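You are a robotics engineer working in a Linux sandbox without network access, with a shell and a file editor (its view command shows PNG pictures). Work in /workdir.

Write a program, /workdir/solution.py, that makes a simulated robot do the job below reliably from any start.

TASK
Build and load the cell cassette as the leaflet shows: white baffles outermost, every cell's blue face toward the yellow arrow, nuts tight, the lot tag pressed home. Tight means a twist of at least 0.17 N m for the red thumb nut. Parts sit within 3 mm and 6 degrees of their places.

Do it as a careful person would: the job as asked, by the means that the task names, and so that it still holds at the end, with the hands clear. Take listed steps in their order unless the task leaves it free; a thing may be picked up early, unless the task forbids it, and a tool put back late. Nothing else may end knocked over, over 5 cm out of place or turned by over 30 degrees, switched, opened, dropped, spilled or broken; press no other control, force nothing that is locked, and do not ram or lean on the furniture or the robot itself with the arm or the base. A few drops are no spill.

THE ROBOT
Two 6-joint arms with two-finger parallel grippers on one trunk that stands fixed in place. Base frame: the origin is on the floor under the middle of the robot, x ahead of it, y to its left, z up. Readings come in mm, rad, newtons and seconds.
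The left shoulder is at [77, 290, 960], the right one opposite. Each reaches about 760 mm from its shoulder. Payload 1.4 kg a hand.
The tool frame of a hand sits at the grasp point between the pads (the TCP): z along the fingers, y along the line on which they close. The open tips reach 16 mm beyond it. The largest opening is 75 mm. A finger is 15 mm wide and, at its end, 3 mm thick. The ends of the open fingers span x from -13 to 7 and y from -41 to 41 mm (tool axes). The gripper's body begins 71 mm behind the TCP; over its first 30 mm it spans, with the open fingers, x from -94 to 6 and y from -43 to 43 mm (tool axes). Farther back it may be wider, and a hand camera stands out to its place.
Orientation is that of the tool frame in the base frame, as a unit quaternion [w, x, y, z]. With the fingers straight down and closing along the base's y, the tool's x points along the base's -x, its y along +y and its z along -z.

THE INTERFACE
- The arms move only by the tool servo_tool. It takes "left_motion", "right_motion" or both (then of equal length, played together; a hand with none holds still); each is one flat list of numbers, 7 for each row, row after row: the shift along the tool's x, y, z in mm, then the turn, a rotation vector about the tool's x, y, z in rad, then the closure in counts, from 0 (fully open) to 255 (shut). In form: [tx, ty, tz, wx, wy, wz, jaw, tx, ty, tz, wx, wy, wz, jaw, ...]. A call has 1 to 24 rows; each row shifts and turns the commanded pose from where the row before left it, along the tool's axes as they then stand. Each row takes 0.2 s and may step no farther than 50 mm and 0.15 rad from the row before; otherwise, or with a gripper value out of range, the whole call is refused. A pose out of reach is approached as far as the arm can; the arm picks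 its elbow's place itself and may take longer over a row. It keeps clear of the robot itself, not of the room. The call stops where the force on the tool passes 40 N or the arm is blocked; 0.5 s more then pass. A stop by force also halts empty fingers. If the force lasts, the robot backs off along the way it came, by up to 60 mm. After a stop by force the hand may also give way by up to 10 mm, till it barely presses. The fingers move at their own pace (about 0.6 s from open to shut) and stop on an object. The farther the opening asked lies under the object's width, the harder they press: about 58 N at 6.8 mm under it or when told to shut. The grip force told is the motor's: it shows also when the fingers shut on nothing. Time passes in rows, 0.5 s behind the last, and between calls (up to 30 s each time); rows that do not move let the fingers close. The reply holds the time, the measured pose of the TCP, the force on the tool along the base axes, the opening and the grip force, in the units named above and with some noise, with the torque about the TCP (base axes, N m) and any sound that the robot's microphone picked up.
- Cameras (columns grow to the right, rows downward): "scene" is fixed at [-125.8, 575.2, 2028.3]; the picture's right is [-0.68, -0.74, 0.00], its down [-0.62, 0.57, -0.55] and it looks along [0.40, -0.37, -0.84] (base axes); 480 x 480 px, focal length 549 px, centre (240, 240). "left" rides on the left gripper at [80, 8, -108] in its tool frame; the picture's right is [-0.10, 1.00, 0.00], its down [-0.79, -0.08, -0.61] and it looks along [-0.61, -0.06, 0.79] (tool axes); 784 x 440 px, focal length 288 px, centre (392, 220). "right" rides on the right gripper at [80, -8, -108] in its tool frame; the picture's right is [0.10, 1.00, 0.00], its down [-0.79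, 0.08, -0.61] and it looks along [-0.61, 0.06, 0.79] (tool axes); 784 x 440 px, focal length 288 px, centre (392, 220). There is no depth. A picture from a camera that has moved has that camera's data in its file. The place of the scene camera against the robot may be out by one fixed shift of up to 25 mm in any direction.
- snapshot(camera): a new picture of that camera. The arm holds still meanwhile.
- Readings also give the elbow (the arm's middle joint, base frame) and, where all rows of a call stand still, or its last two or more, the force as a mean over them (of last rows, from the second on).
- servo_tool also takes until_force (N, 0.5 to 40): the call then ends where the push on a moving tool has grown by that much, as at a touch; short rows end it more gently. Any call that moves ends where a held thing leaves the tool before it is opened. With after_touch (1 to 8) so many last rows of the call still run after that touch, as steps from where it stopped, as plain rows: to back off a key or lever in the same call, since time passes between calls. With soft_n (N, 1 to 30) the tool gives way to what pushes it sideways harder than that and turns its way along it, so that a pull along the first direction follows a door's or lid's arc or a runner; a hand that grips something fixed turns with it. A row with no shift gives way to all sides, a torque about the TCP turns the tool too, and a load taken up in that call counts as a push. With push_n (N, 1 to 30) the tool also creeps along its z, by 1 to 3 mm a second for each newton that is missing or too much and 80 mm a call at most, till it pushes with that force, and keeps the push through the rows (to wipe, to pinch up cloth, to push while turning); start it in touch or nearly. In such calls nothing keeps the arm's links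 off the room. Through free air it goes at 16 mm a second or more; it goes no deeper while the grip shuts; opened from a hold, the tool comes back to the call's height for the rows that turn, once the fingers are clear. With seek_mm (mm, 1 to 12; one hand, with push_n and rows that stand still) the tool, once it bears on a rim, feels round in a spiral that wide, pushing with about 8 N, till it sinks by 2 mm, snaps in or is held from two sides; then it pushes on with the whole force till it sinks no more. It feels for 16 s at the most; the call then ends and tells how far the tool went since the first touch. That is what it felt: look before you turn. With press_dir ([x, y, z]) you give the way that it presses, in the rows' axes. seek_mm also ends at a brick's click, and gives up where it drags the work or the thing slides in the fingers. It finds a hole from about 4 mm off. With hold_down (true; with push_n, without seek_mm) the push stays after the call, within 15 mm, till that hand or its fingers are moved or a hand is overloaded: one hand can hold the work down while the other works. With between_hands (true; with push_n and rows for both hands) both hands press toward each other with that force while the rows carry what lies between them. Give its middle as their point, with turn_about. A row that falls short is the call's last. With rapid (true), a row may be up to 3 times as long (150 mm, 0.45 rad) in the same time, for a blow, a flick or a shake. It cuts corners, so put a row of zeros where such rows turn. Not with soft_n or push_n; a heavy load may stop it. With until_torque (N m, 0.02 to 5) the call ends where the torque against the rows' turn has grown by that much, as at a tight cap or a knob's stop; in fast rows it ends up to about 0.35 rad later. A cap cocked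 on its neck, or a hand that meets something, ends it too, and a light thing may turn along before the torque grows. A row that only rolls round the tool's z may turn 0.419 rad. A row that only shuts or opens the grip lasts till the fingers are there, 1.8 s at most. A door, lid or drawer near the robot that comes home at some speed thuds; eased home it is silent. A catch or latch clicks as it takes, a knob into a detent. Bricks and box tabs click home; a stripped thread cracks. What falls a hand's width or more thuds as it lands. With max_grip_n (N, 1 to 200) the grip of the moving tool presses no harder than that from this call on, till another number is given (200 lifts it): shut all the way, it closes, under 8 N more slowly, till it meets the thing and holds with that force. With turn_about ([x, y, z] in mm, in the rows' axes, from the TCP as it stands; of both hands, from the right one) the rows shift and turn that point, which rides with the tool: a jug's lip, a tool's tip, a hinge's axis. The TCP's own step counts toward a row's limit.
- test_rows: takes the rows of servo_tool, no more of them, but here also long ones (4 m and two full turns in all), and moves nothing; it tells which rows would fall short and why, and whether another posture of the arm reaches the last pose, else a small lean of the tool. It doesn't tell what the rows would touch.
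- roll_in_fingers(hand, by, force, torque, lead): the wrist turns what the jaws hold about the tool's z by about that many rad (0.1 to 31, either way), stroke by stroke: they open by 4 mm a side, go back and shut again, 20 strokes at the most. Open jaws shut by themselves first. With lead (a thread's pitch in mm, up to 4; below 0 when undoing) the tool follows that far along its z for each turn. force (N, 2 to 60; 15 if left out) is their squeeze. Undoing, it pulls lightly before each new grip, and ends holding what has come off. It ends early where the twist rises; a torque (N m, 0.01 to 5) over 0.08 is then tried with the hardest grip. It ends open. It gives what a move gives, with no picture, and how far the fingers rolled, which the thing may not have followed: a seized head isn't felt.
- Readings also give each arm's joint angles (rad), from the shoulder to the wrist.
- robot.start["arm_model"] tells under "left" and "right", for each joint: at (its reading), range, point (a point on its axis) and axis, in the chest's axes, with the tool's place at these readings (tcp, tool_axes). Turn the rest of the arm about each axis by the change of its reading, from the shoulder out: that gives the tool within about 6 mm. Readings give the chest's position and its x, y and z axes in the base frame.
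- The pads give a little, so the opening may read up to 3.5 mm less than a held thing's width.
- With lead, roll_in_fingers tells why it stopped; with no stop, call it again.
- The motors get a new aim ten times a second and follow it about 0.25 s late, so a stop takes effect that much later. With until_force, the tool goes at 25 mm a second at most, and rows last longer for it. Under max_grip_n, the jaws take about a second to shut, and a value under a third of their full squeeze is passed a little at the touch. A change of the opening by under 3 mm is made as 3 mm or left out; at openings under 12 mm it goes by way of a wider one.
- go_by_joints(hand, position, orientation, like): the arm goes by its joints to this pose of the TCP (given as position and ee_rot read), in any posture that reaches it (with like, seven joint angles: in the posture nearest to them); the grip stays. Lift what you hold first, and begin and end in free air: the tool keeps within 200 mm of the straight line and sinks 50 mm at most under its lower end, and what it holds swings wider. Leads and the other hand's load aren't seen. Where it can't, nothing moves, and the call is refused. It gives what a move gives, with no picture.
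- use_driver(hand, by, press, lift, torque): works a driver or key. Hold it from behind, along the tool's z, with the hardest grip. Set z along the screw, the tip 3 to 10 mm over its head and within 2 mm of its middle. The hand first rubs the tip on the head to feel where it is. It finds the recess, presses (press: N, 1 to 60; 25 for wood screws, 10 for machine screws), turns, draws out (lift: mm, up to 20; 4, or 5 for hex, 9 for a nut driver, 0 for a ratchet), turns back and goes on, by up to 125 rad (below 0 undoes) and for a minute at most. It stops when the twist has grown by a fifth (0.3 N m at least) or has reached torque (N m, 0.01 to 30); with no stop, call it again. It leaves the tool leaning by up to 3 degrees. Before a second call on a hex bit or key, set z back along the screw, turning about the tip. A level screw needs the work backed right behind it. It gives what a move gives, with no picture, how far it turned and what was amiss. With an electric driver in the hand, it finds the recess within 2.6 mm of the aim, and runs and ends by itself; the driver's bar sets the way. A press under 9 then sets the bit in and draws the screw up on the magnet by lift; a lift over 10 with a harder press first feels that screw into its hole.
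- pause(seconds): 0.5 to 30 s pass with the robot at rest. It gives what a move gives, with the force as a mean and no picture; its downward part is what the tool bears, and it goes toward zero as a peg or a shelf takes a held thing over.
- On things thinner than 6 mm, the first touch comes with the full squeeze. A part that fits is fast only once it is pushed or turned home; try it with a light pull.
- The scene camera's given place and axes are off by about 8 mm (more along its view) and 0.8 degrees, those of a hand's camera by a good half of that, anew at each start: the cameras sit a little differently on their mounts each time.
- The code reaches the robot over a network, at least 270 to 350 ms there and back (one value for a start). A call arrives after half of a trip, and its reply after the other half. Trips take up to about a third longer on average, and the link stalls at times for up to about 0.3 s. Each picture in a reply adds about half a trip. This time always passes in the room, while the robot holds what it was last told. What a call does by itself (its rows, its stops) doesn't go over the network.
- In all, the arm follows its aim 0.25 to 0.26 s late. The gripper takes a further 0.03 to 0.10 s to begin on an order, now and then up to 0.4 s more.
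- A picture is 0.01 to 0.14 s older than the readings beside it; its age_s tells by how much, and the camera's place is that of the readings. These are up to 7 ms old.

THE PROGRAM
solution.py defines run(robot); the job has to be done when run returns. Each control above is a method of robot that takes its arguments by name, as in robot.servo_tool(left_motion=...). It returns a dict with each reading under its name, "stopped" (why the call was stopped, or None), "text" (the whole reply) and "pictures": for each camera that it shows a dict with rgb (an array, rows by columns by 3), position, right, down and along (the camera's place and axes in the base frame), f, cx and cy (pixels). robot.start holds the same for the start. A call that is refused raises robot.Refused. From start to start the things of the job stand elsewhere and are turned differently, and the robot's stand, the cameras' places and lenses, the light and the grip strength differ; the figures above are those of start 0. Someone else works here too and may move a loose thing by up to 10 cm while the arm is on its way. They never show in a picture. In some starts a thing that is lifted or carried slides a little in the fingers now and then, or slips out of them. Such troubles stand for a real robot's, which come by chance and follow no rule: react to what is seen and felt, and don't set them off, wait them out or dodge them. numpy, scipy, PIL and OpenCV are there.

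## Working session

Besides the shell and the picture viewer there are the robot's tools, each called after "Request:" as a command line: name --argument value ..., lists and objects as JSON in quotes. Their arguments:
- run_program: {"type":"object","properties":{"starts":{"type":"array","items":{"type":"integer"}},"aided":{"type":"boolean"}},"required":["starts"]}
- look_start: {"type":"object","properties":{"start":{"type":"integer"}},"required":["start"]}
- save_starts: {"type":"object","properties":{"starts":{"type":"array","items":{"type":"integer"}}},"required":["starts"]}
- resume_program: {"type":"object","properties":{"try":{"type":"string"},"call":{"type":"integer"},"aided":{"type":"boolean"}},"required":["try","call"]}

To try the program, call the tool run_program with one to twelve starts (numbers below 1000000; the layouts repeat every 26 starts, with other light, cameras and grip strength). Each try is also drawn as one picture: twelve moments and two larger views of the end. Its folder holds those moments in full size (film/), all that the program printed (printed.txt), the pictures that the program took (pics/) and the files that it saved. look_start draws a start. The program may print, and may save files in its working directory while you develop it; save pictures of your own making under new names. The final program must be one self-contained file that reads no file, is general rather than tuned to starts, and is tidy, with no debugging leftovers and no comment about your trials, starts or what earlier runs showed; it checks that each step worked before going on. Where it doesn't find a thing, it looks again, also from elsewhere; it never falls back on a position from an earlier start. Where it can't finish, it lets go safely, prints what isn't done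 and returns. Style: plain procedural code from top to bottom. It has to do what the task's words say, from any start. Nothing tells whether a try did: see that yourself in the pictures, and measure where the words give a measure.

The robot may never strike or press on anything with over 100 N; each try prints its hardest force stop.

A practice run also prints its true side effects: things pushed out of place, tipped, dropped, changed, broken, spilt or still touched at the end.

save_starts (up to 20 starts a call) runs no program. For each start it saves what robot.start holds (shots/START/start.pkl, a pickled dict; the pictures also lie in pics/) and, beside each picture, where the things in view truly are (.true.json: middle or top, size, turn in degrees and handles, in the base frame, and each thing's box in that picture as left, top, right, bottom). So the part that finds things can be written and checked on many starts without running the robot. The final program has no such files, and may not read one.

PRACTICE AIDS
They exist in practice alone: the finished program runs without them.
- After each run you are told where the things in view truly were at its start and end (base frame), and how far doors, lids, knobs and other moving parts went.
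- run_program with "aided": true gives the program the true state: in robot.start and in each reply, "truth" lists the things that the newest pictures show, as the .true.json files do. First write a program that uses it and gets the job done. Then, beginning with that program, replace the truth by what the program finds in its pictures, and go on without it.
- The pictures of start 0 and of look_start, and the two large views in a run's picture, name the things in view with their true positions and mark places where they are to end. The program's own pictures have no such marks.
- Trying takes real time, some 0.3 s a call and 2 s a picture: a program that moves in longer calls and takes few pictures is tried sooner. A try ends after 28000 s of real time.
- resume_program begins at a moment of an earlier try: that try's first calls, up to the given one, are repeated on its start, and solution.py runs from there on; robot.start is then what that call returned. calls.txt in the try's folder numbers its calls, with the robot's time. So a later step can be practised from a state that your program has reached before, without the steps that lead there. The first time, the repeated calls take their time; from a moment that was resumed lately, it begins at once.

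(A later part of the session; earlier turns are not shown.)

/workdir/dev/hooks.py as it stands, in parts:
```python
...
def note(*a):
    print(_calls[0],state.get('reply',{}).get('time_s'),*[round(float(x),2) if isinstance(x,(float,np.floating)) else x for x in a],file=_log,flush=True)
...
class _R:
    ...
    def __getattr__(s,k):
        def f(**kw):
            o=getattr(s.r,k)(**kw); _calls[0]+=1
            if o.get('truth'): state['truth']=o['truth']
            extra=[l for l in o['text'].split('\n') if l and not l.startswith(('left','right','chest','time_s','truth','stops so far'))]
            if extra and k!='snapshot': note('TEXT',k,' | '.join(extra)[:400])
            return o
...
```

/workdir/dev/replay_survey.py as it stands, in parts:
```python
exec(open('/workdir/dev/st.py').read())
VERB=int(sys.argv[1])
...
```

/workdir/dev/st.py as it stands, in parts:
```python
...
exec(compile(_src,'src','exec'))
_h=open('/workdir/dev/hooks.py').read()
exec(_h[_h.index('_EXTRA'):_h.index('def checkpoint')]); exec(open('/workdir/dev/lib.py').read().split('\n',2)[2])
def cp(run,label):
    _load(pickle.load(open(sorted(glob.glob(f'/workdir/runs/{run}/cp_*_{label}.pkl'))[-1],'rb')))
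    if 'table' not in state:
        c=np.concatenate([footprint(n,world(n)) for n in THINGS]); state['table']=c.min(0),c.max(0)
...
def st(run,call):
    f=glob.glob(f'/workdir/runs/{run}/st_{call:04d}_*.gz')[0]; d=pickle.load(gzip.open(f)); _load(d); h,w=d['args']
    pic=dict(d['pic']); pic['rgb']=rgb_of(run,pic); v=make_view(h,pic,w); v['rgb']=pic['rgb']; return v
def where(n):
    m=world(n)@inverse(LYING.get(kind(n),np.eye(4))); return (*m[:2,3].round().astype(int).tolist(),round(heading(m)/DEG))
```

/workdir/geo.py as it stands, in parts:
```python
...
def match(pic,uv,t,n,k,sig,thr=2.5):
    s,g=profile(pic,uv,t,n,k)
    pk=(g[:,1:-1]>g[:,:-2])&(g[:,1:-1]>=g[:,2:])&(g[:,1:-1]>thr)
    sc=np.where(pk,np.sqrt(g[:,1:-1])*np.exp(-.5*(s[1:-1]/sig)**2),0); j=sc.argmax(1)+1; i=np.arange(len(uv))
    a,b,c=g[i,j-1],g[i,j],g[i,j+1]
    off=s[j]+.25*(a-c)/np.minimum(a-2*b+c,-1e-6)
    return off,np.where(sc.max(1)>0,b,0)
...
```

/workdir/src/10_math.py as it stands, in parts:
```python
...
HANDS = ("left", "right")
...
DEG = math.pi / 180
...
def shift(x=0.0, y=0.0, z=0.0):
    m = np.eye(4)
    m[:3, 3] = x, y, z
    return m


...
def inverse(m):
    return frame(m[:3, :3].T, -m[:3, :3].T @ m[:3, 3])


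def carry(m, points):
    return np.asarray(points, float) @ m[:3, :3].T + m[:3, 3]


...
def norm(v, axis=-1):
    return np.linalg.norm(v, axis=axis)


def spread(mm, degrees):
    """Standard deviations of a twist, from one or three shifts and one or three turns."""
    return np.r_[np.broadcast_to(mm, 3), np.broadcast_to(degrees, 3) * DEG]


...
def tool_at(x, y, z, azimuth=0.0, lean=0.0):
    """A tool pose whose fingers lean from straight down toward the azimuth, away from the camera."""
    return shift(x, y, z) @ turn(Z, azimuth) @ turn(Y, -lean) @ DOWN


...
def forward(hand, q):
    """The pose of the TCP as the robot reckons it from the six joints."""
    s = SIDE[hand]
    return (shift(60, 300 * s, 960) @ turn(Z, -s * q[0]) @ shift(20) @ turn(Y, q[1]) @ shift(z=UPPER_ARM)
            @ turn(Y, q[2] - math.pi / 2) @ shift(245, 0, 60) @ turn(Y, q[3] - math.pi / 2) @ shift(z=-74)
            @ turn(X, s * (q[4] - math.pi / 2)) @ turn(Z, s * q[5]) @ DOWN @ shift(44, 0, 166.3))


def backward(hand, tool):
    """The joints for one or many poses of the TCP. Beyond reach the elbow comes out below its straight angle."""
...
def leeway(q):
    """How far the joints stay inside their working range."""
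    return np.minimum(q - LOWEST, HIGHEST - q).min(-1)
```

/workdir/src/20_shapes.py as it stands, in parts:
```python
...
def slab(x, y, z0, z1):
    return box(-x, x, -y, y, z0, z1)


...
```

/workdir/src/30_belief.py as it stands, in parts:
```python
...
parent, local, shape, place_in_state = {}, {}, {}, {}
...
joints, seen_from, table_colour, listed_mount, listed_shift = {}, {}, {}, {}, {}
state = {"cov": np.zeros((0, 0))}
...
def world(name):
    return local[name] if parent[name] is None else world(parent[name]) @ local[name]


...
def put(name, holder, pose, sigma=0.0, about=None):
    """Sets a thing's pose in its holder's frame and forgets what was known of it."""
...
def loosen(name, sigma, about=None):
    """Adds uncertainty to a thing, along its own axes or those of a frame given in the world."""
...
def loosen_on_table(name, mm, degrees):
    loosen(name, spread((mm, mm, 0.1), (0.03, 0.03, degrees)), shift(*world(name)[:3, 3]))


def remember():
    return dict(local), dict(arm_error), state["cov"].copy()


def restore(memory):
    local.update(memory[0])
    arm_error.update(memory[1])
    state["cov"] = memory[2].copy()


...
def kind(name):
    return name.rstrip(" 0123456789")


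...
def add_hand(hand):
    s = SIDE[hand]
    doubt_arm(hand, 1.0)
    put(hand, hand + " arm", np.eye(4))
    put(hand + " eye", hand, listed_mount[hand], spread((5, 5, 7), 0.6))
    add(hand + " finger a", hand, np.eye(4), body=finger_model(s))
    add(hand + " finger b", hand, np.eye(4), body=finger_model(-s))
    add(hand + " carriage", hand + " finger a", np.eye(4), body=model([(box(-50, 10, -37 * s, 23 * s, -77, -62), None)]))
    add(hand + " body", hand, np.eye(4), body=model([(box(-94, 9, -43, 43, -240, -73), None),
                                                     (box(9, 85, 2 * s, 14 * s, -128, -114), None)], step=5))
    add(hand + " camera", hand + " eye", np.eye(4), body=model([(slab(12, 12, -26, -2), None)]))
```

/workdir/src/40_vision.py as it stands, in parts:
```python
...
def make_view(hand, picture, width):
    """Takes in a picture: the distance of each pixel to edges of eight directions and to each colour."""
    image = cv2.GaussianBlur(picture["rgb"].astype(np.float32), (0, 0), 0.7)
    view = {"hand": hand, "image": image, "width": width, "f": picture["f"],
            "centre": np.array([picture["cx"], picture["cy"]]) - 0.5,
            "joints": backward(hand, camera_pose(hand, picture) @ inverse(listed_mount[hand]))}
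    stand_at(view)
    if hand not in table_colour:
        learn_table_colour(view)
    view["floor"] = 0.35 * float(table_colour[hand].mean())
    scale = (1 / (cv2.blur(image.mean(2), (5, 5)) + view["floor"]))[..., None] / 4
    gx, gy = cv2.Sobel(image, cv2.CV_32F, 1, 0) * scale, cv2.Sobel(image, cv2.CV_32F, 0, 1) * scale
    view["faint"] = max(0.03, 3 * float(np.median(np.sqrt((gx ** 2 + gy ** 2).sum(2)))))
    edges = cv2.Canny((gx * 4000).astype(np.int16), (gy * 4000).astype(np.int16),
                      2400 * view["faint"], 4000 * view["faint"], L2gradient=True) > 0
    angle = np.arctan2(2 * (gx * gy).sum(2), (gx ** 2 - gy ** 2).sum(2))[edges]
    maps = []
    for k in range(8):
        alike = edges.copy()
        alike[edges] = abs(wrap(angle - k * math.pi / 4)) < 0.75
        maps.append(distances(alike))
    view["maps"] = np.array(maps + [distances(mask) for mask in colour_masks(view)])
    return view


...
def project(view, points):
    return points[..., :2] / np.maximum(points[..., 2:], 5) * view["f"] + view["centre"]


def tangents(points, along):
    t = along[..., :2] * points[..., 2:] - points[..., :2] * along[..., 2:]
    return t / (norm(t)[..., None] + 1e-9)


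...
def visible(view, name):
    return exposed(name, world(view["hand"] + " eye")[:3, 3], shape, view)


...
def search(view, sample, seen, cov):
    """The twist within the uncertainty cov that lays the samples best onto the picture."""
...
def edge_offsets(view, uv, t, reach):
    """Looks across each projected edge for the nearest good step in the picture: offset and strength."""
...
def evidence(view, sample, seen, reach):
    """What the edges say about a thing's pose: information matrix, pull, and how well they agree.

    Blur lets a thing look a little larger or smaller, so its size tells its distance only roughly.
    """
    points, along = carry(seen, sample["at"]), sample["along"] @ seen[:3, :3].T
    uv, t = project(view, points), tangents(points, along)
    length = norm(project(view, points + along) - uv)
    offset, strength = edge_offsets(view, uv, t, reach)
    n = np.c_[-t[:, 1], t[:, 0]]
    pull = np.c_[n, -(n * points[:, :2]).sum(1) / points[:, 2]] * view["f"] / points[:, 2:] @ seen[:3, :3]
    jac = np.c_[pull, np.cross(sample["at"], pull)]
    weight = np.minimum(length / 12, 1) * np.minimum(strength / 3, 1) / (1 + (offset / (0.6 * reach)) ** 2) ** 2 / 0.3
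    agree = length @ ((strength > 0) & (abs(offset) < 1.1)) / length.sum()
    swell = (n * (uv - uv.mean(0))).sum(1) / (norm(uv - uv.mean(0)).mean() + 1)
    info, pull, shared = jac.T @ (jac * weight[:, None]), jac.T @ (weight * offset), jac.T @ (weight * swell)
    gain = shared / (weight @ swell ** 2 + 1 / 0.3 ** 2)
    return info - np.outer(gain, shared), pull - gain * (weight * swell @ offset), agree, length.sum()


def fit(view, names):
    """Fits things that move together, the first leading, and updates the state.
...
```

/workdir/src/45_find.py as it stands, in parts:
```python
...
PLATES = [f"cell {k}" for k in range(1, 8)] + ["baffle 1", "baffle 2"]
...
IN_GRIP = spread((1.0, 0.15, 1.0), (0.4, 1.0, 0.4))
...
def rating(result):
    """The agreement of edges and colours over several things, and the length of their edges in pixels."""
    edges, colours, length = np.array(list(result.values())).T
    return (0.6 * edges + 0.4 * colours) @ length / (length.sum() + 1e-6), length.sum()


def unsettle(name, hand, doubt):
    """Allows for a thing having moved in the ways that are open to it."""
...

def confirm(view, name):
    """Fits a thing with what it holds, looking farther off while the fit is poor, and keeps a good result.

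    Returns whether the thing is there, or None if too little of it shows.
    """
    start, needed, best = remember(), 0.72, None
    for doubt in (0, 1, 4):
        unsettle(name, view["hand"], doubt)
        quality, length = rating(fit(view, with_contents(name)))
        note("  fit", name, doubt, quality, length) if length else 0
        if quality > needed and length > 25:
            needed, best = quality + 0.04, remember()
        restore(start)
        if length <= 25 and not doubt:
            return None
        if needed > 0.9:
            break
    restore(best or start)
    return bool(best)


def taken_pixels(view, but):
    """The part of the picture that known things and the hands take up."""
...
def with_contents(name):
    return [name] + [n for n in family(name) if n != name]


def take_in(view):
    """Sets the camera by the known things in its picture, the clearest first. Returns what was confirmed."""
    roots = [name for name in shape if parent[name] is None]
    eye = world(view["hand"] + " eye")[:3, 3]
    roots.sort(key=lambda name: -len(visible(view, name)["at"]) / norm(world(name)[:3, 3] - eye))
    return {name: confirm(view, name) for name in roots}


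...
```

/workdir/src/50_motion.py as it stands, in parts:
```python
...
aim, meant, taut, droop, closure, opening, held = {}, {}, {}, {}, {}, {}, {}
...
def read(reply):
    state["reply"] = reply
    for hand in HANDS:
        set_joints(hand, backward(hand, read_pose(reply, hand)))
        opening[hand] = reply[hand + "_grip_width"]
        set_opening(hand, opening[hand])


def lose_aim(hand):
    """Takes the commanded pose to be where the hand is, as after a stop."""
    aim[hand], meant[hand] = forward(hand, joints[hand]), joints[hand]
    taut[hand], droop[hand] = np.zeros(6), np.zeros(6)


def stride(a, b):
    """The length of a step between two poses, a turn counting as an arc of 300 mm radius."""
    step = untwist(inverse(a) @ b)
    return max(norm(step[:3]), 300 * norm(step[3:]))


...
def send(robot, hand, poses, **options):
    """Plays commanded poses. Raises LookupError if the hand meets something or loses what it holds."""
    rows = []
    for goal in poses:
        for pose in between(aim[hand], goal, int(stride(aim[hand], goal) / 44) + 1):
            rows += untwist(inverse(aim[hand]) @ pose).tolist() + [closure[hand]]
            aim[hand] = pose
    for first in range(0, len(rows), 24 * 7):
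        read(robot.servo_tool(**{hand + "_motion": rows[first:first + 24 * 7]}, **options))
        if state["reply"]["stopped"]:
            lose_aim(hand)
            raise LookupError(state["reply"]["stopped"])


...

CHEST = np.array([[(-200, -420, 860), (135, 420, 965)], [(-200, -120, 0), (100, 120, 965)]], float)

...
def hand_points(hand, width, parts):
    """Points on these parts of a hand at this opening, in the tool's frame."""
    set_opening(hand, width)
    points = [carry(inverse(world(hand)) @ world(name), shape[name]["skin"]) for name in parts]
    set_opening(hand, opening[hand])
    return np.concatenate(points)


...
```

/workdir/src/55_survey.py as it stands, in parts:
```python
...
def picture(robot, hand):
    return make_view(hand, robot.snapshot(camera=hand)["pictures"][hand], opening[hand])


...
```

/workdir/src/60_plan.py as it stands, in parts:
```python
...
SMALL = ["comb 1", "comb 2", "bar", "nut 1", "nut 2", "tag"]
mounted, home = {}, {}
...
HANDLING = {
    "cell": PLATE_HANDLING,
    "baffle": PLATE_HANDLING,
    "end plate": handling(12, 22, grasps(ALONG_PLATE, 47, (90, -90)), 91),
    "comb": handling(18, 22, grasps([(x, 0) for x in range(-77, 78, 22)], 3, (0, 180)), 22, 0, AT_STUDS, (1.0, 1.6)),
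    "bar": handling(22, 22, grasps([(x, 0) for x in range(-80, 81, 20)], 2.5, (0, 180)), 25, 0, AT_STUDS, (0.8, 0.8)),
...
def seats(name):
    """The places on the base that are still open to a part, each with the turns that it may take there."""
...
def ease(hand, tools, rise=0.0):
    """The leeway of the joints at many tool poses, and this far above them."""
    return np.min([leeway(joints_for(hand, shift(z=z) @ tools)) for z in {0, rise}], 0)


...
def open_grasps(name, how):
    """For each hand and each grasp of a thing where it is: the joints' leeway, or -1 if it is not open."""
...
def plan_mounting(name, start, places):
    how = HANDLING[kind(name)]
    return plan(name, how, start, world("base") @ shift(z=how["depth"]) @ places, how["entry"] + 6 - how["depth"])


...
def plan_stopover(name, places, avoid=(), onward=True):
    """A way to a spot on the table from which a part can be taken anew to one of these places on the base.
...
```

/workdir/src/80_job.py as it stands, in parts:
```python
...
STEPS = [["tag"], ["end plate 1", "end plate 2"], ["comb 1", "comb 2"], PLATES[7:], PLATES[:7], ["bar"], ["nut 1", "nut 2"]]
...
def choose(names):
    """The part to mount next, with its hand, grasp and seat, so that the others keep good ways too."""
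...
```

```bash
cd /workdir && cat > /tmp/t4.py <<'EOF'
exec(open('/workdir/dev/st.py').read())
import re,collections
out=pickle.load(open('runs/025_start0/probe.pkl','rb'))
print(collections.Counter(re.sub(r'[-\d.]+','#',o[4]) for o in out))
rows=[]
for y,z,az,lean,t in out:
    m=re.match(r"left hand would fall short: row 3 \(row 3: the arm would meet the robot's body; short by ([\d.]+) mm and ([\d.]+)",t)
    if m:
        x=110+float(m[1]); T=tool_at(x,y,z,az*DEG,lean*DEG); q=backward('left',T)
        rows.append((y,z,az,lean,x,T,q))
pickle.dump(rows,open('/tmp/rows.pkl','wb'))
for y,z,az,lean,x,T,q in rows[::3]:
    print(y,z,az,lean,'x',x,'cam',carry(T,(80,8,-108)).round(),'wrist',carry(T,(-44,0,-166)).round(),round(leeway(q),2))
EOF
python /tmp/t4.py
```

```text
Counter({"left hand would fall short: row # (row #: the arm would meet the robot's body; short by # mm and # rad; no clear posture reaches the last pose from here)": 129, 'every row is in reach': 39, "left hand would fall short: row # (row #: the arm would meet the robot's body; short by # mm and # rad; no clear posture reaches the last pose from here; it does with the tool turned by [#, #, #] rad about the base axes)": 21, 'left hand would fall short: row # (row #: joint # at its end (# is at the shoulder); short by # mm and # rad; no clear posture reaches the last pose from here)': 16, 'left hand would fall short: row # (row #: joint # at its end (# is at the shoulder); short by # mm and # rad; no clear posture reaches the last pose from here; it does with the tool turned by [#, #, #] rad about the base axes)': 4})
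-50 760 -90 0 x 227.0 cam [235.  30. 868.] wrist [227. -94. 926.] 0.64
-50 760 -45 0 x 213.0 cam [162.  12. 868.] wrist [244. -81. 926.] 0.66
-50 760 0 0 x 171.0 cam [ 91. -42. 868.] wrist [215. -50. 926.] 0.77
-50 760 45 -30 x 195.0 cam [179. -55. 894.] wrist [281.  36. 882.] 0.25
-50 830 -90 0 x 215.0 cam [223.  30. 938.] wrist [215. -94. 996.] 0.45
-50 830 -45 25 x 217.0 cam [139.  39. 894.] wrist [196. -29. 999.] 0.78
-50 830 0 25 x 186.0 cam [ 68. -42. 894.] wrist [156. -50. 999.] 0.64
-50 830 45 0 x 205.0 cam [ 143. -101.  938.] wrist [236. -19. 996.] 0.07
100 760 -90 -30 x 227.0 cam [235. 115. 894.] wrist [227. -21. 882.] 0.4
100 760 -90 50 x 227.0 cam [235. 234. 768.] wrist [227. 199. 900.] -0.05
100 760 -45 50 x 259.0 cam [170. 201. 768.] wrist [189. 170. 900.] -0.17
100 760 0 50 x 302.0 cam [168. 108. 768.] wrist [203. 100. 900.] 0.14
100 760 45 25 x 279.0 cam [190.  22. 824.] wrist [258.  79. 929.] 0.29
100 830 -90 25 x 218.0 cam [226. 218. 894.] wrist [218. 130. 999.] 0.29
100 830 -45 25 x 217.0 cam [139. 189. 894.] wrist [196. 121. 999.] 0.23
100 830 0 25 x 184.0 cam [ 66. 108. 894.] wrist [154. 100. 999.] 0.29
100 830 45 0 x 205.0 cam [143.  49. 938.] wrist [236. 131. 996.] 0.37
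100 900 0 50 x 123.0 cam [-11. 108. 908.] wrist [  24.  100. 1040.] 0.08
250 760 -90 25 x 227.0 cam [235. 368. 824.] wrist [227. 280. 929.] 0.01
250 760 -45 0 x 214.0 cam [163. 312. 868.] wrist [245. 219. 926.] 0.16
250 760 0 25 x 310.0 cam [192. 258. 824.] wrist [280. 250. 929.] 0.12
250 760 45 25 x 279.0 cam [190. 172. 824.] wrist [258. 229. 929.] 0.13
250 760 90 0 x 227.0 cam [219. 170. 868.] wrist [227. 294. 926.] 0.02
250 830 -90 25 x 218.0 cam [226. 368. 894.] wrist [218. 280. 999.] 0.11
250 830 -45 25 x 217.0 cam [139. 339. 894.] wrist [196. 271. 999.] -0.03
250 830 0 25 x 237.0 cam [119. 258. 894.] wrist [207. 250. 999.] 0.01
250 830 45 0 x 205.0 cam [143. 199. 938.] wrist [236. 281. 996.] 0.18
250 830 90 -30 x 227.0 cam [219. 235. 964.] wrist [227. 371. 952.] 0.17
250 900 -90 0 x 177.0 cam [ 185.  330. 1008.] wrist [ 177.  206. 1066.] 0.3
250 900 -45 25 x 201.0 cam [123. 339. 964.] wrist [ 180.  271. 1069.] 0.19
250 900 0 25 x 263.0 cam [145. 258. 964.] wrist [ 233.  250. 1069.] 0.29
250 900 45 25 x 191.0 cam [102. 172. 964.] wrist [ 170.  229. 1069.] 0.26
400 760 -90 -30 x 227.0 cam [235. 415. 894.] wrist [227. 279. 882.] 0.02
400 760 -45 0 x 213.0 cam [162. 462. 868.] wrist [244. 369. 926.] 0.13
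400 760 0 0 x 177.0 cam [ 97. 408. 868.] wrist [221. 400. 926.] 0.11
400 760 45 -30 x 159.0 cam [143. 395. 894.] wrist [245. 486. 882.] 0.56
400 760 90 -30 x 227.0 cam [219. 385. 894.] wrist [227. 521. 882.] 0.6
400 760 90 50 x 227.0 cam [219. 266. 768.] wrist [227. 301. 900.] -0.0
400 830 -45 -30 x 204.0 cam [199. 416. 964.] wrist [290. 314. 952.] 0.4
400 830 -45 50 x 238.0 cam [149. 501. 838.] wrist [168. 470. 970.] 0.01
400 830 0 50 x 325.0 cam [191. 408. 838.] wrist [226. 400. 970.] -0.05
400 830 45 50 x 293.0 cam [192. 311. 838.] wrist [223. 330. 970.] -0.14
400 830 90 25 x 218.0 cam [210. 282. 894.] wrist [218. 370. 999.] 0.12
400 900 -90 0 x 191.0 cam [ 199.  480. 1008.] wrist [ 191.  356. 1066.] -0.05
400 900 0 0 x 126.0 cam [  46.  408. 1008.] wrist [ 170.  400. 1066.] 0.29
400 900 45 0 x 174.0 cam [ 112.  349. 1008.] wrist [ 205.  431. 1066.] 0.37
400 900 90 0 x 122.0 cam [ 114.  320. 1008.] wrist [ 122.  444. 1066.] 0.31
520 760 -45 -30 x 165.0 cam [160. 536. 894.] wrist [251. 434. 882.] 0.3
520 760 45 50 x 269.0 cam [168. 431. 768.] wrist [199. 450. 900.] -0.08
520 830 -45 -30 x 162.0 cam [157. 536. 964.] wrist [248. 434. 952.] 0.33
```

```bash
cd /workdir && cat > /tmp/t5.py <<'EOF'
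exec(open('/workdir/dev/st.py').read())
cp('024_start7','survey')
rows=pickle.load(open('/tmp/rows.pkl','rb'))
import collections
t=collections.defaultdict(dict)
for y,z,az,lean,x,T,q in rows: t[z,az,lean][y]=int(x)
for k in sorted(t): print(k,[t[k].get(y,'-') for y in (-50,100,250,400,520)],'camz',carry(tool_at(0,0,k[0],k[1]*DEG,k[2]*DEG),(80,8,-108)).round())
EOF
python /tmp/t5.py
```

```text
(760, -90, -30) ['-', 227, 227, 227, '-'] camz [  8.  15. 894.]
(760, -90, 0) [227, 227, 227, 227, '-'] camz [  8.  80. 868.]
(760, -90, 25) [227, 227, 227, '-', '-'] camz [  8. 118. 824.]
(760, -90, 50) [227, 227, 227, '-', '-'] camz [  8. 134. 768.]
(760, -45, -30) ['-', '-', 195, 195, 165] camz [ -5.  16. 894.]
(760, -45, 0) [213, 214, 214, 213, 165] camz [-51.  62. 868.]
(760, -45, 25) [268, 266, 266, 231, '-'] camz [-78.  89. 824.]
(760, -45, 50) [259, 259, '-', 245, '-'] camz [-89. 101. 768.]
(760, 0, 0) [171, 171, 204, 177, '-'] camz [-80.   8. 868.]
(760, 0, 25) [310, 310, 310, 310, '-'] camz [-118.    8.  824.]
(760, 0, 50) [303, 302, '-', 303, '-'] camz [-134.    8.  768.]
(760, 45, -30) [195, 195, 195, 159, '-'] camz [-16.  -5. 894.]
(760, 45, 0) [212, 212, 212, 207, '-'] camz [-62. -51. 868.]
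(760, 45, 25) [281, 279, 279, 281, 278] camz [-89. -78. 824.]
(760, 45, 50) ['-', 268, 268, '-', 269] camz [-101.  -89.  768.]
(760, 90, -30) ['-', '-', 227, 227, '-'] camz [ -8. -15. 894.]
(760, 90, 0) ['-', '-', 227, 227, '-'] camz [ -8. -80. 868.]
(760, 90, 25) ['-', '-', '-', 227, 185] camz [  -8. -118.  824.]
(760, 90, 50) ['-', '-', '-', 227, 175] camz [  -8. -134.  768.]
(830, -90, -30) ['-', '-', 227, 227, '-'] camz [  8.  15. 964.]
(830, -90, 0) [215, 215, 215, 215, '-'] camz [  8.  80. 938.]
(830, -90, 25) [218, 218, 218, '-', '-'] camz [  8. 118. 894.]
(830, -90, 50) [224, 224, 224, '-', '-'] camz [  8. 134. 838.]
(830, -45, -30) ['-', '-', '-', 204, 162] camz [ -5.  16. 964.]
(830, -45, 0) ['-', 205, 205, 205, '-'] camz [-51.  62. 938.]
(830, -45, 25) [217, 217, 217, 216, '-'] camz [-78.  89. 894.]
(830, -45, 50) [279, 280, 279, 238, '-'] camz [-89. 101. 838.]
(830, 0, 0) [171, 171, 220, 171, '-'] camz [-80.   8. 938.]
(830, 0, 25) [186, 184, 237, 185, '-'] camz [-118.    8.  894.]
(830, 0, 50) [324, 324, 324, 325, '-'] camz [-134.    8.  838.]
(830, 45, -30) [204, 204, 204, '-', '-'] camz [-16.  -5. 964.]
(830, 45, 0) [205, 205, 205, 205, '-'] camz [-62. -51. 938.]
(830, 45, 25) [217, 217, 217, 216, '-'] camz [-89. -78. 894.]
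(830, 45, 50) ['-', 293, 293, 293, 293] camz [-101.  -89.  838.]
(830, 90, -30) ['-', '-', 227, 218, '-'] camz [ -8. -15. 964.]
(830, 90, 0) ['-', '-', 215, 215, '-'] camz [ -8. -80. 938.]
(830, 90, 25) ['-', '-', '-', 218, '-'] camz [  -8. -118.  894.]
(830, 90, 50) ['-', '-', '-', 224, 185] camz [  -8. -134.  838.]
(900, -90, -30) ['-', '-', 141, 180, '-'] camz [   8.   15. 1034.]
(900, -90, 0) ['-', '-', 177, 191, '-'] camz [   8.   80. 1008.]
(900, -90, 25) ['-', '-', 190, '-', '-'] camz [  8. 118. 964.]
(900, -45, 0) ['-', '-', 177, 146, '-'] camz [ -51.   62. 1008.]
(900, -45, 25) ['-', '-', 201, 144, '-'] camz [-78.  89. 964.]
(900, -45, 50) ['-', '-', 205, '-', '-'] camz [-89. 101. 908.]
(900, 0, 0) ['-', '-', 193, 126, '-'] camz [ -80.    8. 1008.]
(900, 0, 25) ['-', '-', 263, 149, '-'] camz [-118.    8.  964.]
(900, 0, 50) [122, 123, 267, 152, '-'] camz [-134.    8.  908.]
(900, 45, 0) ['-', '-', 177, 174, '-'] camz [ -62.  -51. 1008.]
(900, 45, 25) ['-', '-', 191, 241, '-'] camz [-89. -78. 964.]
(900, 45, 50) ['-', '-', '-', 242, '-'] camz [-101.  -89.  908.]
(900, 90, -30) ['-', '-', 188, '-', '-'] camz [  -8.  -15. 1034.]
(900, 90, 0) ['-', '-', 193, 122, '-'] camz [  -8.  -80. 1008.]
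(900, 90, 25) ['-', '-', '-', 141, '-'] camz [  -8. -118.  964.]
(900, 90, 50) ['-', '-', '-', 156, '-'] camz [  -8. -134.  908.]
```

```bash
cd /workdir && cat > /tmp/t5.py <<'EOF'
exec(open('/workdir/dev/st.py').read())
from scipy.optimize import least_squares
rows=pickle.load(open('/tmp/rows.pkl','rb'))
T=np.array([r[5] for r in rows])
def clear(p,T):
    xp,z0,z1,yp,rp,zt,cx,cz,rc,bx,za,zb,rb,fx,fz,rf=p
    S=[(cx,8,cz,rc)]+[(bx,0,z,rb) for z in np.linspace(za,zb,5)]+[(fx,0,fz,rf)]
    out=[]
    for x,y,z,r in S:
        c=(T@(x,y,z,1))[:,:3]
        d1=norm(c-c.clip((-300,-yp,z0),(xp,yp,z1)))-r
        d2=norm(c-c.clip((60,300,z1),(60,300,zt)))-r-rp
        out+= [d1,d2]
    return np.array(out)
p0=[160,790,835,480,60,1000,80,-108,32,-30,-70,-166,67,0,0,25]
r=least_squares(lambda p:np.r_[clear(p,T).min(0),0.02*(p-p0)],p0,loss='soft_l1',f_scale=2)
print(r.x.round()); c=clear(r.x,T); res=c.min(0); print(np.percentile(res,[0,5,25,50,75,95,100]).round(1))
for i in np.argsort(-abs(res))[:16]: print(rows[i][:5],res[i].round(),c[:,i].argmin())
EOF
python /tmp/t5.py
```

```text
[ 227.  790.  905.  484.   57. 1000.   82. -105.    0.  -51.  -35. -164.    0.   38.   -5.    0.]
[-0. -0. -0. -0. -0.  0.  0.]
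(250, 900, 0, 25, 263.0) 0.0 12
(250, 900, -90, -30, 141.0) 0.0 2
(250, 900, 90, -30, 188.0) 0.0 2
(400, 900, -90, -30, 180.0) 0.0 2
(250, 900, 0, 50, 267.0) 0.0 0
(520, 760, -45, 0, 165.0) 0.0 2
(-50, 760, 0, 0, 171.0) -0.0 2
(-50, 760, -45, 50, 259.0) -0.0 8
(100, 760, -45, 50, 259.0) -0.0 8
(100, 760, 45, 50, 268.0) -0.0 8
(100, 830, 0, 25, 184.0) -0.0 2
(100, 830, 0, 0, 171.0) -0.0 2
(-50, 830, -90, 0, 215.0) -0.0 2
(100, 760, 0, 0, 171.0) -0.0 2
(-50, 830, -90, 50, 224.0) -0.0 2
(-50, 830, -90, 25, 218.0) -0.0 2
```

```bash
cd /workdir && cat >> /tmp/t5.py <<'EOF'
print('----')
best=None
for trial in range(12):
    p1=np.array(p0,float)+np.random.randn(16)*6*(trial>0); p1[0]=160
    lo=np.full(16,-np.inf); lo[[8,12,15]]=20,40,8
    r=least_squares(lambda p:np.r_[clear(np.r_[160,p[1:]],T).min(0),0.02*(p-p0)],np.maximum(p1,lo+1),loss='soft_l1',f_scale=2,bounds=(lo,np.inf))
    if best is None or r.cost<best.cost: best=r
r=best
print(r.cost,r.x.round()); c=clear(np.r_[160,r.x[1:]],T); res=c.min(0); print(np.percentile(res,[0,5,25,50,75,95,100]).round(1))
for i in np.argsort(-abs(res))[:16]: print(rows[i][:5],res[i].round(),c[:,i].argmin())
EOF
python /tmp/t5.py | sed -n '/----/,$p'
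```

```text
----
974.7601975811849 [ 160.  794.  854.  471.   51.  977.   85. -117.   23.  -83.  -62. -164.   67.  -13.   -4.   55.]
[-31.5 -17.2  -1.3  -0.2   1.9   8.7  13.5]
(-50, 830, 0, 0, 171.0) -31.0 12
(100, 830, 0, 0, 171.0) -31.0 12
(400, 830, 0, 0, 171.0) -31.0 12
(100, 830, 0, 25, 184.0) -21.0 12
(520, 760, 90, 50, 175.0) -21.0 4
(400, 830, 0, 25, 185.0) -20.0 12
(-50, 830, 0, 25, 186.0) -19.0 12
(400, 760, 45, -30, 159.0) -17.0 12
(100, 760, 0, 0, 171.0) -17.0 12
(-50, 760, 0, 0, 171.0) -17.0 12
(520, 830, -45, -30, 162.0) -14.0 12
(400, 830, -45, 50, 238.0) 14.0 0
(400, 900, 45, 25, 241.0) 13.0 1
(400, 760, 0, 0, 177.0) -13.0 12
(250, 900, 0, 25, 263.0) 13.0 1
(250, 900, -90, -30, 141.0) -13.0 12
```

```bash
cd /workdir && cat > /tmp/t5.py <<'EOF'
exec(open('/workdir/dev/st.py').read())
from scipy.optimize import least_squares
cp('024_start7','survey'); local['left eye']=listed_mount['left']
rows=pickle.load(open('/tmp/rows.pkl','rb'))
T=np.array([r[5] for r in rows])
P=hand_points('left',75,['left finger a','left finger b','left carriage','left body'])
P=P[(P[:,0]<12)]
P=np.einsum('nij,kj->nki',T[:,:3,:3],P)+T[:,None,:3,3]
def clear(p):
    xp,z0,z1,yp,rp,zt,cx,cz,rc,m=p
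    def d(c): return np.minimum(norm(c-c.clip((-300,-yp,z0),(xp,yp,z1))),norm(c-c.clip((60,300,z1),(60,300,zt)))-rp)
    return np.array([d((T@(cx,8,cz,1))[:,:3])-rc,d(P).min(1)-m])
p0=np.array([160,790,850,480,60,1000,85,-115,30,6.])
lo=np.full(10,-np.inf); lo[[8,9]]=20,5
r=least_squares(lambda p:np.r_[clear(p).min(0),0.02*(p-p0)],p0,loss='soft_l1',f_scale=2,bounds=(lo,np.inf))
print(r.cost,r.x.round()); c=clear(r.x); res=c.min(0); print(np.percentile(res,[0,5,25,50,75,95,100]).round(1))
for i in np.argsort(-abs(res))[:16]: print(rows[i][:5],res[i].round(),c[:,i].argmin())
EOF
python /tmp/t5.py
```

```text
657.6790723801234 [ 161.  785.  854.  471.   62.  957.   89. -114.   20.    5.]
[-23.6  -8.4  -3.   -0.3   1.2   3.9  26.7]
(-50, 900, 0, 50, 122.0) 27.0 1
(100, 900, 0, 50, 123.0) 27.0 1
(250, 900, -45, 50, 205.0) -24.0 1
(400, 830, 45, 25, 216.0) -21.0 0
(250, 830, 0, 25, 237.0) -18.0 0
(400, 900, 90, 50, 156.0) -17.0 1
(400, 900, -90, 0, 191.0) 17.0 1
(250, 760, 0, 0, 204.0) -13.0 0
(250, 900, -90, -30, 141.0) -11.0 1
(400, 900, 0, 50, 152.0) -11.0 1
(250, 900, -45, 25, 201.0) -9.0 0
(400, 900, 45, 50, 242.0) -8.0 0
(250, 900, 0, 50, 267.0) -7.0 0
(250, 900, 90, 0, 193.0) 6.0 1
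(250, 900, -90, 25, 190.0) 5.0 1
(400, 900, -45, 0, 146.0) 5.0 1
```

```bash
cd /workdir && cat > /tmp/b1.py <<'EOF'
exec(open('/workdir/dev/st.py').read())
# per-direction agreement of right and wrong fits
VERB=0
def classes(view,name):
    s=visible(view,name); seen=inverse(world(view['hand']+' eye'))@world(name)
    points, along = carry(seen, s["at"]), s["along"] @ seen[:3, :3].T
    uv, t = project(view, points), tangents(points, along)
    length = norm(project(view, points + along) - uv)
    off,strength=edge_offsets(view,uv,t,1.2); met=(strength>0)&(abs(off)<1.1)
    c=abs(s['along']).argmax(1)
    return [(round(float(length[c==k]@met[c==k]/(length[c==k].sum()+1e-6)),2),int(length[c==k].sum())) for k in range(3)]
files=sorted(glob.glob('runs/02[24]_start[07]/st_*.gz'))
for f in files[10:130:6]:
    run=f.split('/')[1]; c=int(f.split('_')[-2])
    try: v=st(run,c)
    except Exception as e: continue
    m=remember()
    for name in ('base','comb 1','bar','rack'):
        restore(m)
        if parent[name] is not None or len(visible(v,name)['at'])<50: continue
        unsettle(name,v['hand'],1); q,l=rating(fit(v,with_contents(name))); a=classes(v,name)
        local[name]=local[name]@shift(3); b=classes(v,name)
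        print(run,c,name,round(q,2),a,[x[0] for x in b])
EOF
time python /tmp/b1.py
```

```text
022_start0 143 base 0.89 [(0.96, 371), (0.84, 898), (0.95, 137)] [0.9, 0.47, 0.35]
022_start0 143 comb 1 0.96 [(0.99, 558), (0.97, 255), (0.82, 284)] [0.91, 0.13, 0.3]
022_start0 167 base 0.95 [(0.94, 728), (0.89, 682), (0.89, 388)] [0.87, 0.39, 0.12]
022_start0 167 rack 0.97 [(0.9, 556), (0.89, 227), (0.76, 129)] [0.86, 0.59, 0.28]
022_start0 191 base 0.94 [(0.94, 718), (0.86, 669), (0.89, 381)] [0.89, 0.37, 0.15]
022_start0 191 rack 0.97 [(0.88, 556), (0.89, 245), (0.77, 136)] [0.84, 0.53, 0.23]
022_start0 214 base 0.95 [(0.98, 876), (0.9, 425), (0.91, 306)] [0.85, 0.22, 0.12]
022_start0 214 rack 0.94 [(0.86, 151), (0.65, 90), (0.81, 67)] [0.85, 0.4, 0.35]
022_start0 233 rack 0.92 [(0.39, 108), (0.68, 473), (0.39, 91)] [0.44, 0.37, 0.34]
022_start0 259 base 0.91 [(0.88, 575), (0.78, 1208), (0.86, 264)] [0.84, 0.24, 0.7]
022_start0 275 base 0.87 [(0.86, 607), (0.95, 522), (0.82, 89)] [0.83, 0.44, 0.7]
022_start0 275 rack 0.94 [(0.76, 480), (0.87, 58), (0.58, 45)] [0.75, 0.14, 0.17]
024_start7 12 base 0.9 [(0.94, 1054), (0.78, 1152), (0.87, 540)] [0.92, 0.41, 0.5]
024_start7 12 comb 1 0.96 [(0.97, 461), (0.91, 121), (0.87, 89)] [0.94, 0.39, 0.08]Traceback (most recent call last):
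  File "/tmp/b1.py", line 20, in <module>
    if parent[name] is not None or len(visible(v,name)['at'])<50: continue
                                       ~~~~~~~^^^^^^^^
  File "src", line 603, in visible
  File "src", line 588, in exposed
KeyError: 'bar'

real	0m5.777s
user	0m7.452s
sys	0m0.181s
```

```bash
cd /workdir && cat > dev/ed.py <<'EOF'
def sub(f,a,b,n=1):
    f=f if '/' in f else __import__('glob').glob(f'/workdir/src/{f}*.py')[0]
    s=open(f).read(); assert s.count(a)>=1,(f,a); assert n==0 or s.count(a)==1,('many',f,a); open(f,'w').write(s.replace(a,b))
def func(f,name,new):
    """replace a whole top-level function"""
    import re,glob
    f=glob.glob(f'/workdir/src/{f}*.py')[0]; s=open(f).read()
    m=re.search(r'^def '+name+r'\(.*?(?=\n\n\n|\n?\Z)',s,re.S|re.M); assert m,(f,name)
    s=s[:m.start()]+new.strip('\n')+s[m.end():] if new else s[:m.start()]+s[m.end()+3:]
    open(f,'w').write(s)
EOF
python - <<'EOF'
exec(open('/workdir/dev/ed.py').read())
sub('40','''    agree = length @ ((strength > 0) & (abs(offset) < 1.1)) / length.sum()
''','''    met, axis = length * ((strength > 0) & (abs(offset) < 1.1)), abs(sample["along"]).argmax(1)
    agree = (met.sum() / length.sum() + ((np.bincount(axis, met) + 13) / (np.bincount(axis, length) + 15)).min()) / 2
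''')
sub('40','''    Blur lets a thing look''','''    The edges of the worst of the three directions count for half of that, so that a shift along a
    long thing shows. Blur lets a thing look''')
sub('40',''' a little larger or smaller, so its size tells its distance only roughly.''',''' a little larger or smaller, so its size tells its
    distance only roughly.''')
sub('40','''"width": width, "f": picture["f"],''','''"width": width, "f": picture["f"], "anchored": False,''')
func('45','unsettle','''
def unsettle(view, name, doubt):
    """Allows for a thing having moved in the ways that are open to it, and the camera until it is anchored."""
    if parent[name] is None:
        loosen_on_table(name, 3 * doubt, 1.5 * doubt)
        loosen(view["hand"], spread(2, 0.4) * min(doubt, 3) * (not view["anchored"]))
    elif parent[name] in HANDS:
        loosen(name, IN_GRIP * 2 * doubt, world(parent[name]))
    else:
        loosen(name, spread(1.2, 1.0) * doubt)
''')
func('45','confirm','''
def confirm(view, name):
    """Fits a thing with what it holds, looking farther off while the fit is poor, and keeps a good result.

    A farther fit must be clearly better. Returns whether the thing is there, or None if too little of it shows.
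    """
    start, needed, best = remember(), 0.0, None
    for doubt in (0, 1, 4):
        unsettle(view, name, doubt)
        quality, length = rating(fit(view, with_contents(name)))
        note("  fit", name, doubt, quality, length) if length else 0
        if quality > 0.68 + 0.02 * doubt and length > 25 and length * (quality - 0.5) > needed:
            needed, best = length * (quality - 0.47) + 6, remember()
        restore(start)
        if length <= 25 and not doubt:
            return None
        if best and quality > 0.85:
            break
    restore(best or start)
    view["anchored"] |= bool(best) and parent[name] is None and length > 200
    return bool(best)
''')
sub('50','''CHEST = np.array([[(-200, -420, 860), (135, 420, 965)], [(-200, -120, 0), (100, 120, 965)]], float)''',
'''CHEST = np.array([[(-200, -490, 775), (175, 490, 865)], [(-20, 225, 850), (140, 375, 1060)],
                  [(-20, -375, 850), (140, -225, 1060)]], float)''')
sub('30','slab(12, 12, -26, -2)','slab(14, 14, -26, -2)')
sub('50','''        if state["reply"]["stopped"]:
            lose_aim(hand)
            raise LookupError(state["reply"]["stopped"])
''','''        short = "out of reach" in state["reply"]["text"] and stride(aim[hand], forward(hand, joints[hand])) > 25
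        if short or state["reply"]["stopped"]:
            lose_aim(hand)
            raise LookupError(state["reply"]["stopped"] or "out of reach")
''')
sub('dev/hooks.py',"if l and not l.startswith(","if 'reach' in l or l and not l.startswith(")
EOF
cat > /tmp/b2.py <<'EOF'
exec(open('/workdir/dev/st.py').read())
VERB=0
for run,cs in (('024_start7',(126,180,204,228,252,276,300,444,515)),):
  for c in cs:
    v=st(run,c); take_in(v); m=remember(); out=[]
    for d in (0,1,4):
        unsettle(v,'tag',d); q,l=rating(fit(v,['tag'])); out.append((round(q,2),round(l))); restore(m)
    print(run,c,parent['tag'],out)
for run in sorted(glob.glob('runs/01[6-9]*')+glob.glob('runs/02[0-3]*')):
  run=run[5:]
  for f in sorted(glob.glob(f'runs/{run}/st_*.gz')):
    d=pickle.load(gzip.open(f))
    if d['parent'].get('tag')=='base':
        c=int(f.split('_')[-2]); v=st(run,c); take_in(v); q,l=rating(fit(v,['tag']))
        if l>60: print(run,c,round(q,2),round(l),end=' | ')
EOF
python /tmp/b2.py 2>&1 | sed 's/np.float64//g' | cut -c1-1500
```

```text
024_start7 126 base [((0.15), 133), ((0.4), 132), ((0.74), 134)]
024_start7 180 base [((0.67), 130), ((0.79), 133), ((0.74), 130)]
024_start7 204 base [((0.71), 134), ((0.82), 134), ((0.8), 136)]
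024_start7 228 base [((0.77), 134), ((0.82), 134), ((0.78), 134)]
024_start7 252 base [((0.77), 135), ((0.8), 135), ((0.81), 135)]
024_start7 276 base [((0.79), 133), ((0.79), 133), ((0.8), 135)]
024_start7 300 base [((0.74), 135), ((0.81), 135), ((0.79), 138)]
024_start7 444 base [((0.67), 137), ((0.75), 137), ((0.76), 134)]
024_start7 515 base [((0.71), 135), ((0.78), 134), ((0.79), 135)]
020_start0 75 0.53 144 | 021_start0 79 0.76 146 | 021_start0 81 0.97 152 | 021_start0 86 0.94 139 | 021_start0 91 0.83 133 | 021_start0 94 0.87 129 | 021_start0 97 0.94 120 | 021_start0 100 0.92 120 | 021_start0 103 0.94 120 | 021_start0 106 0.92 120 | 021_start0 110 0.79 161 | 022_start0 112 0.86 142 | 022_start0 113 0.92 142 | 022_start0 116 0.92 154 | 022_start0 120 0.88 172 | 022_start0 125 0.92 147 | 022_start0 127 0.86 132 | 022_start0 131 0.95 63 | 022_start0 133 0.91 67 | 022_start0 136 0.93 87 | 022_start0 141 0.94 163 | 022_start0 143 0.99 173 | 022_start0 147 0.91 188 | 022_start0 152 0.89 177 | 
```

```bash
cd /workdir && cat > /tmp/t1.py <<'EOF'
exec(open('/workdir/dev/st.py').read())
VERB=0
for k in (4,5,8,9,10,11,13,14):
    cp(f'015_start{k}','survey'); t=time.time(); out=[]
    print(k,'base',where('base'),'table',np.round(state['table']).astype(int).tolist())
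    for step in STEPS:
        todo=list(step)
        while todo:
            way=choose(todo)
            if not way:
                for n in todo:
                    if n in PLATES: continue
                    how=HANDLING[kind(n)]; og=open_grasps(n,how); T=world(n)@how['grasps']
                    al={h:np.ones(len(T)) for h in HANDS}
                    print('   ',n,where(n),'reach',[round(float(ease(h,T,22).max()),2) for h in HANDS],'open',[int((og[h]>0).sum()) for h in HANDS],'dest',[bool(plan_mounting(n,al,p)) for p in seats(n)],'stop',n in SMALL and bool(plan_stopover(n,seats(n))),n in SMALL and bool(plan_stopover(n,seats(n),onward=False)))
                way=(todo[0],0,0,seats(todo[0])[0,0])
            n=way[0]; put(n,'base',way[3]); mounted[n]=way[3]; todo.remove(n)
EOF
python /tmp/t1.py
```

```text
4 base (491, 113, -94) table [[319, -265], [702, 560]]
    tag (537, 541, -116) reach [0.93, -13.42] open [0, 0] dest [True] stop False False
    comb 2 (578, 364, 2) reach [1.1, -9.3] open [40, 0] dest [True] stop True True
    nut 2 (681, 73, -17) reach [0.48, -1.57] open [0, 0] dest [True] stop False False
5 base (486, -21, -80) table [[311, -374], [770, 503]]
    end plate 2 (540, 302, -88) reach [1.13, -6.08] open [45, 0] dest [True] stop False False
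    comb 2 (646, 474, 171) reach [0.99, -21.25] open [23, 0] dest [True] stop True True
    nut 1 (623, -37, -35) reach [0.64, 0.87] open [0, 0] dest [True] stop False False
8 base (488, 30, 89) table [[312, -355], [687, 477]]
    tag (326, 178, -92) reach [0.66, 0.93] open [0, 0] dest [False] stop False False
    comb 2 (658, 95, -99) reach [-4.66, -2.9] open [0, 0] dest [True] stop False False
9 base (496, 36, -91) table [[340, -357], [746, 456]]
    tag (363, 277, 68) reach [0.67, 0.64] open [9, 2] dest [True] stop True True
    comb 1 (622, 275, 0) reach [1.07, -7.03] open [36, 0] dest [True] stop True True
    nut 1 (615, -4, 131) reach [0.81, 0.73] open [0, 0] dest [True] stop False False
10 base (559, 67, 83) table [[335, -310], [661, 485]]
    tag (367, 435, 103) reach [0.69, -6.72] open [11, 0] dest [False] stop False True
    comb 2 (500, 256, 2) reach [1.08, -2.33] open [47, 0] dest [False] stop False True
11 base (534, -78, -76) table [[315, -451], [768, 422]]
    tag (621, 403, -81) reach [-1.81, -14.66] open [0, 0] dest [True] stop False False
    end plate 2 (580, 315, 104) reach [1.16, -6.45] open [40, 0] dest [True] stop False False
    comb 2 (467, 197, 3) reach [1.09, 0.51] open [62, 6] dest [True] stop True True
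    nut 1 (750, -269, 59) reach [-11.0, -0.83] open [0, 0] dest [True] stop False False
13 base (451, 109, -89) table [[268, -275], [647, 607]]
    tag (489, 598, 13) reach [1.03, -22.68] open [5, 0] dest [True] stop True True
    comb 2 (631, 162, -93) reach [-2.58, -3.93] open [0, 0] dest [True] stop False False
14 base (609, -40, 2) table [[365, -464], [756, 413]]
    tag (747, 141, -21) reach [-1.09, -10.48] open [0, 0] dest [True] stop False False
    end plate 2 (562, 210, -90) reach [1.14, -2.77] open [35, 0] dest [False] stop False False
    comb 1 (566, 384, 9) reach [1.08, -8.91] open [40, 0] dest [True] stop True True
    nut 2 (495, -229, 123) reach [0.11, 1.03] open [2, 103] dest [False] stop False True
```

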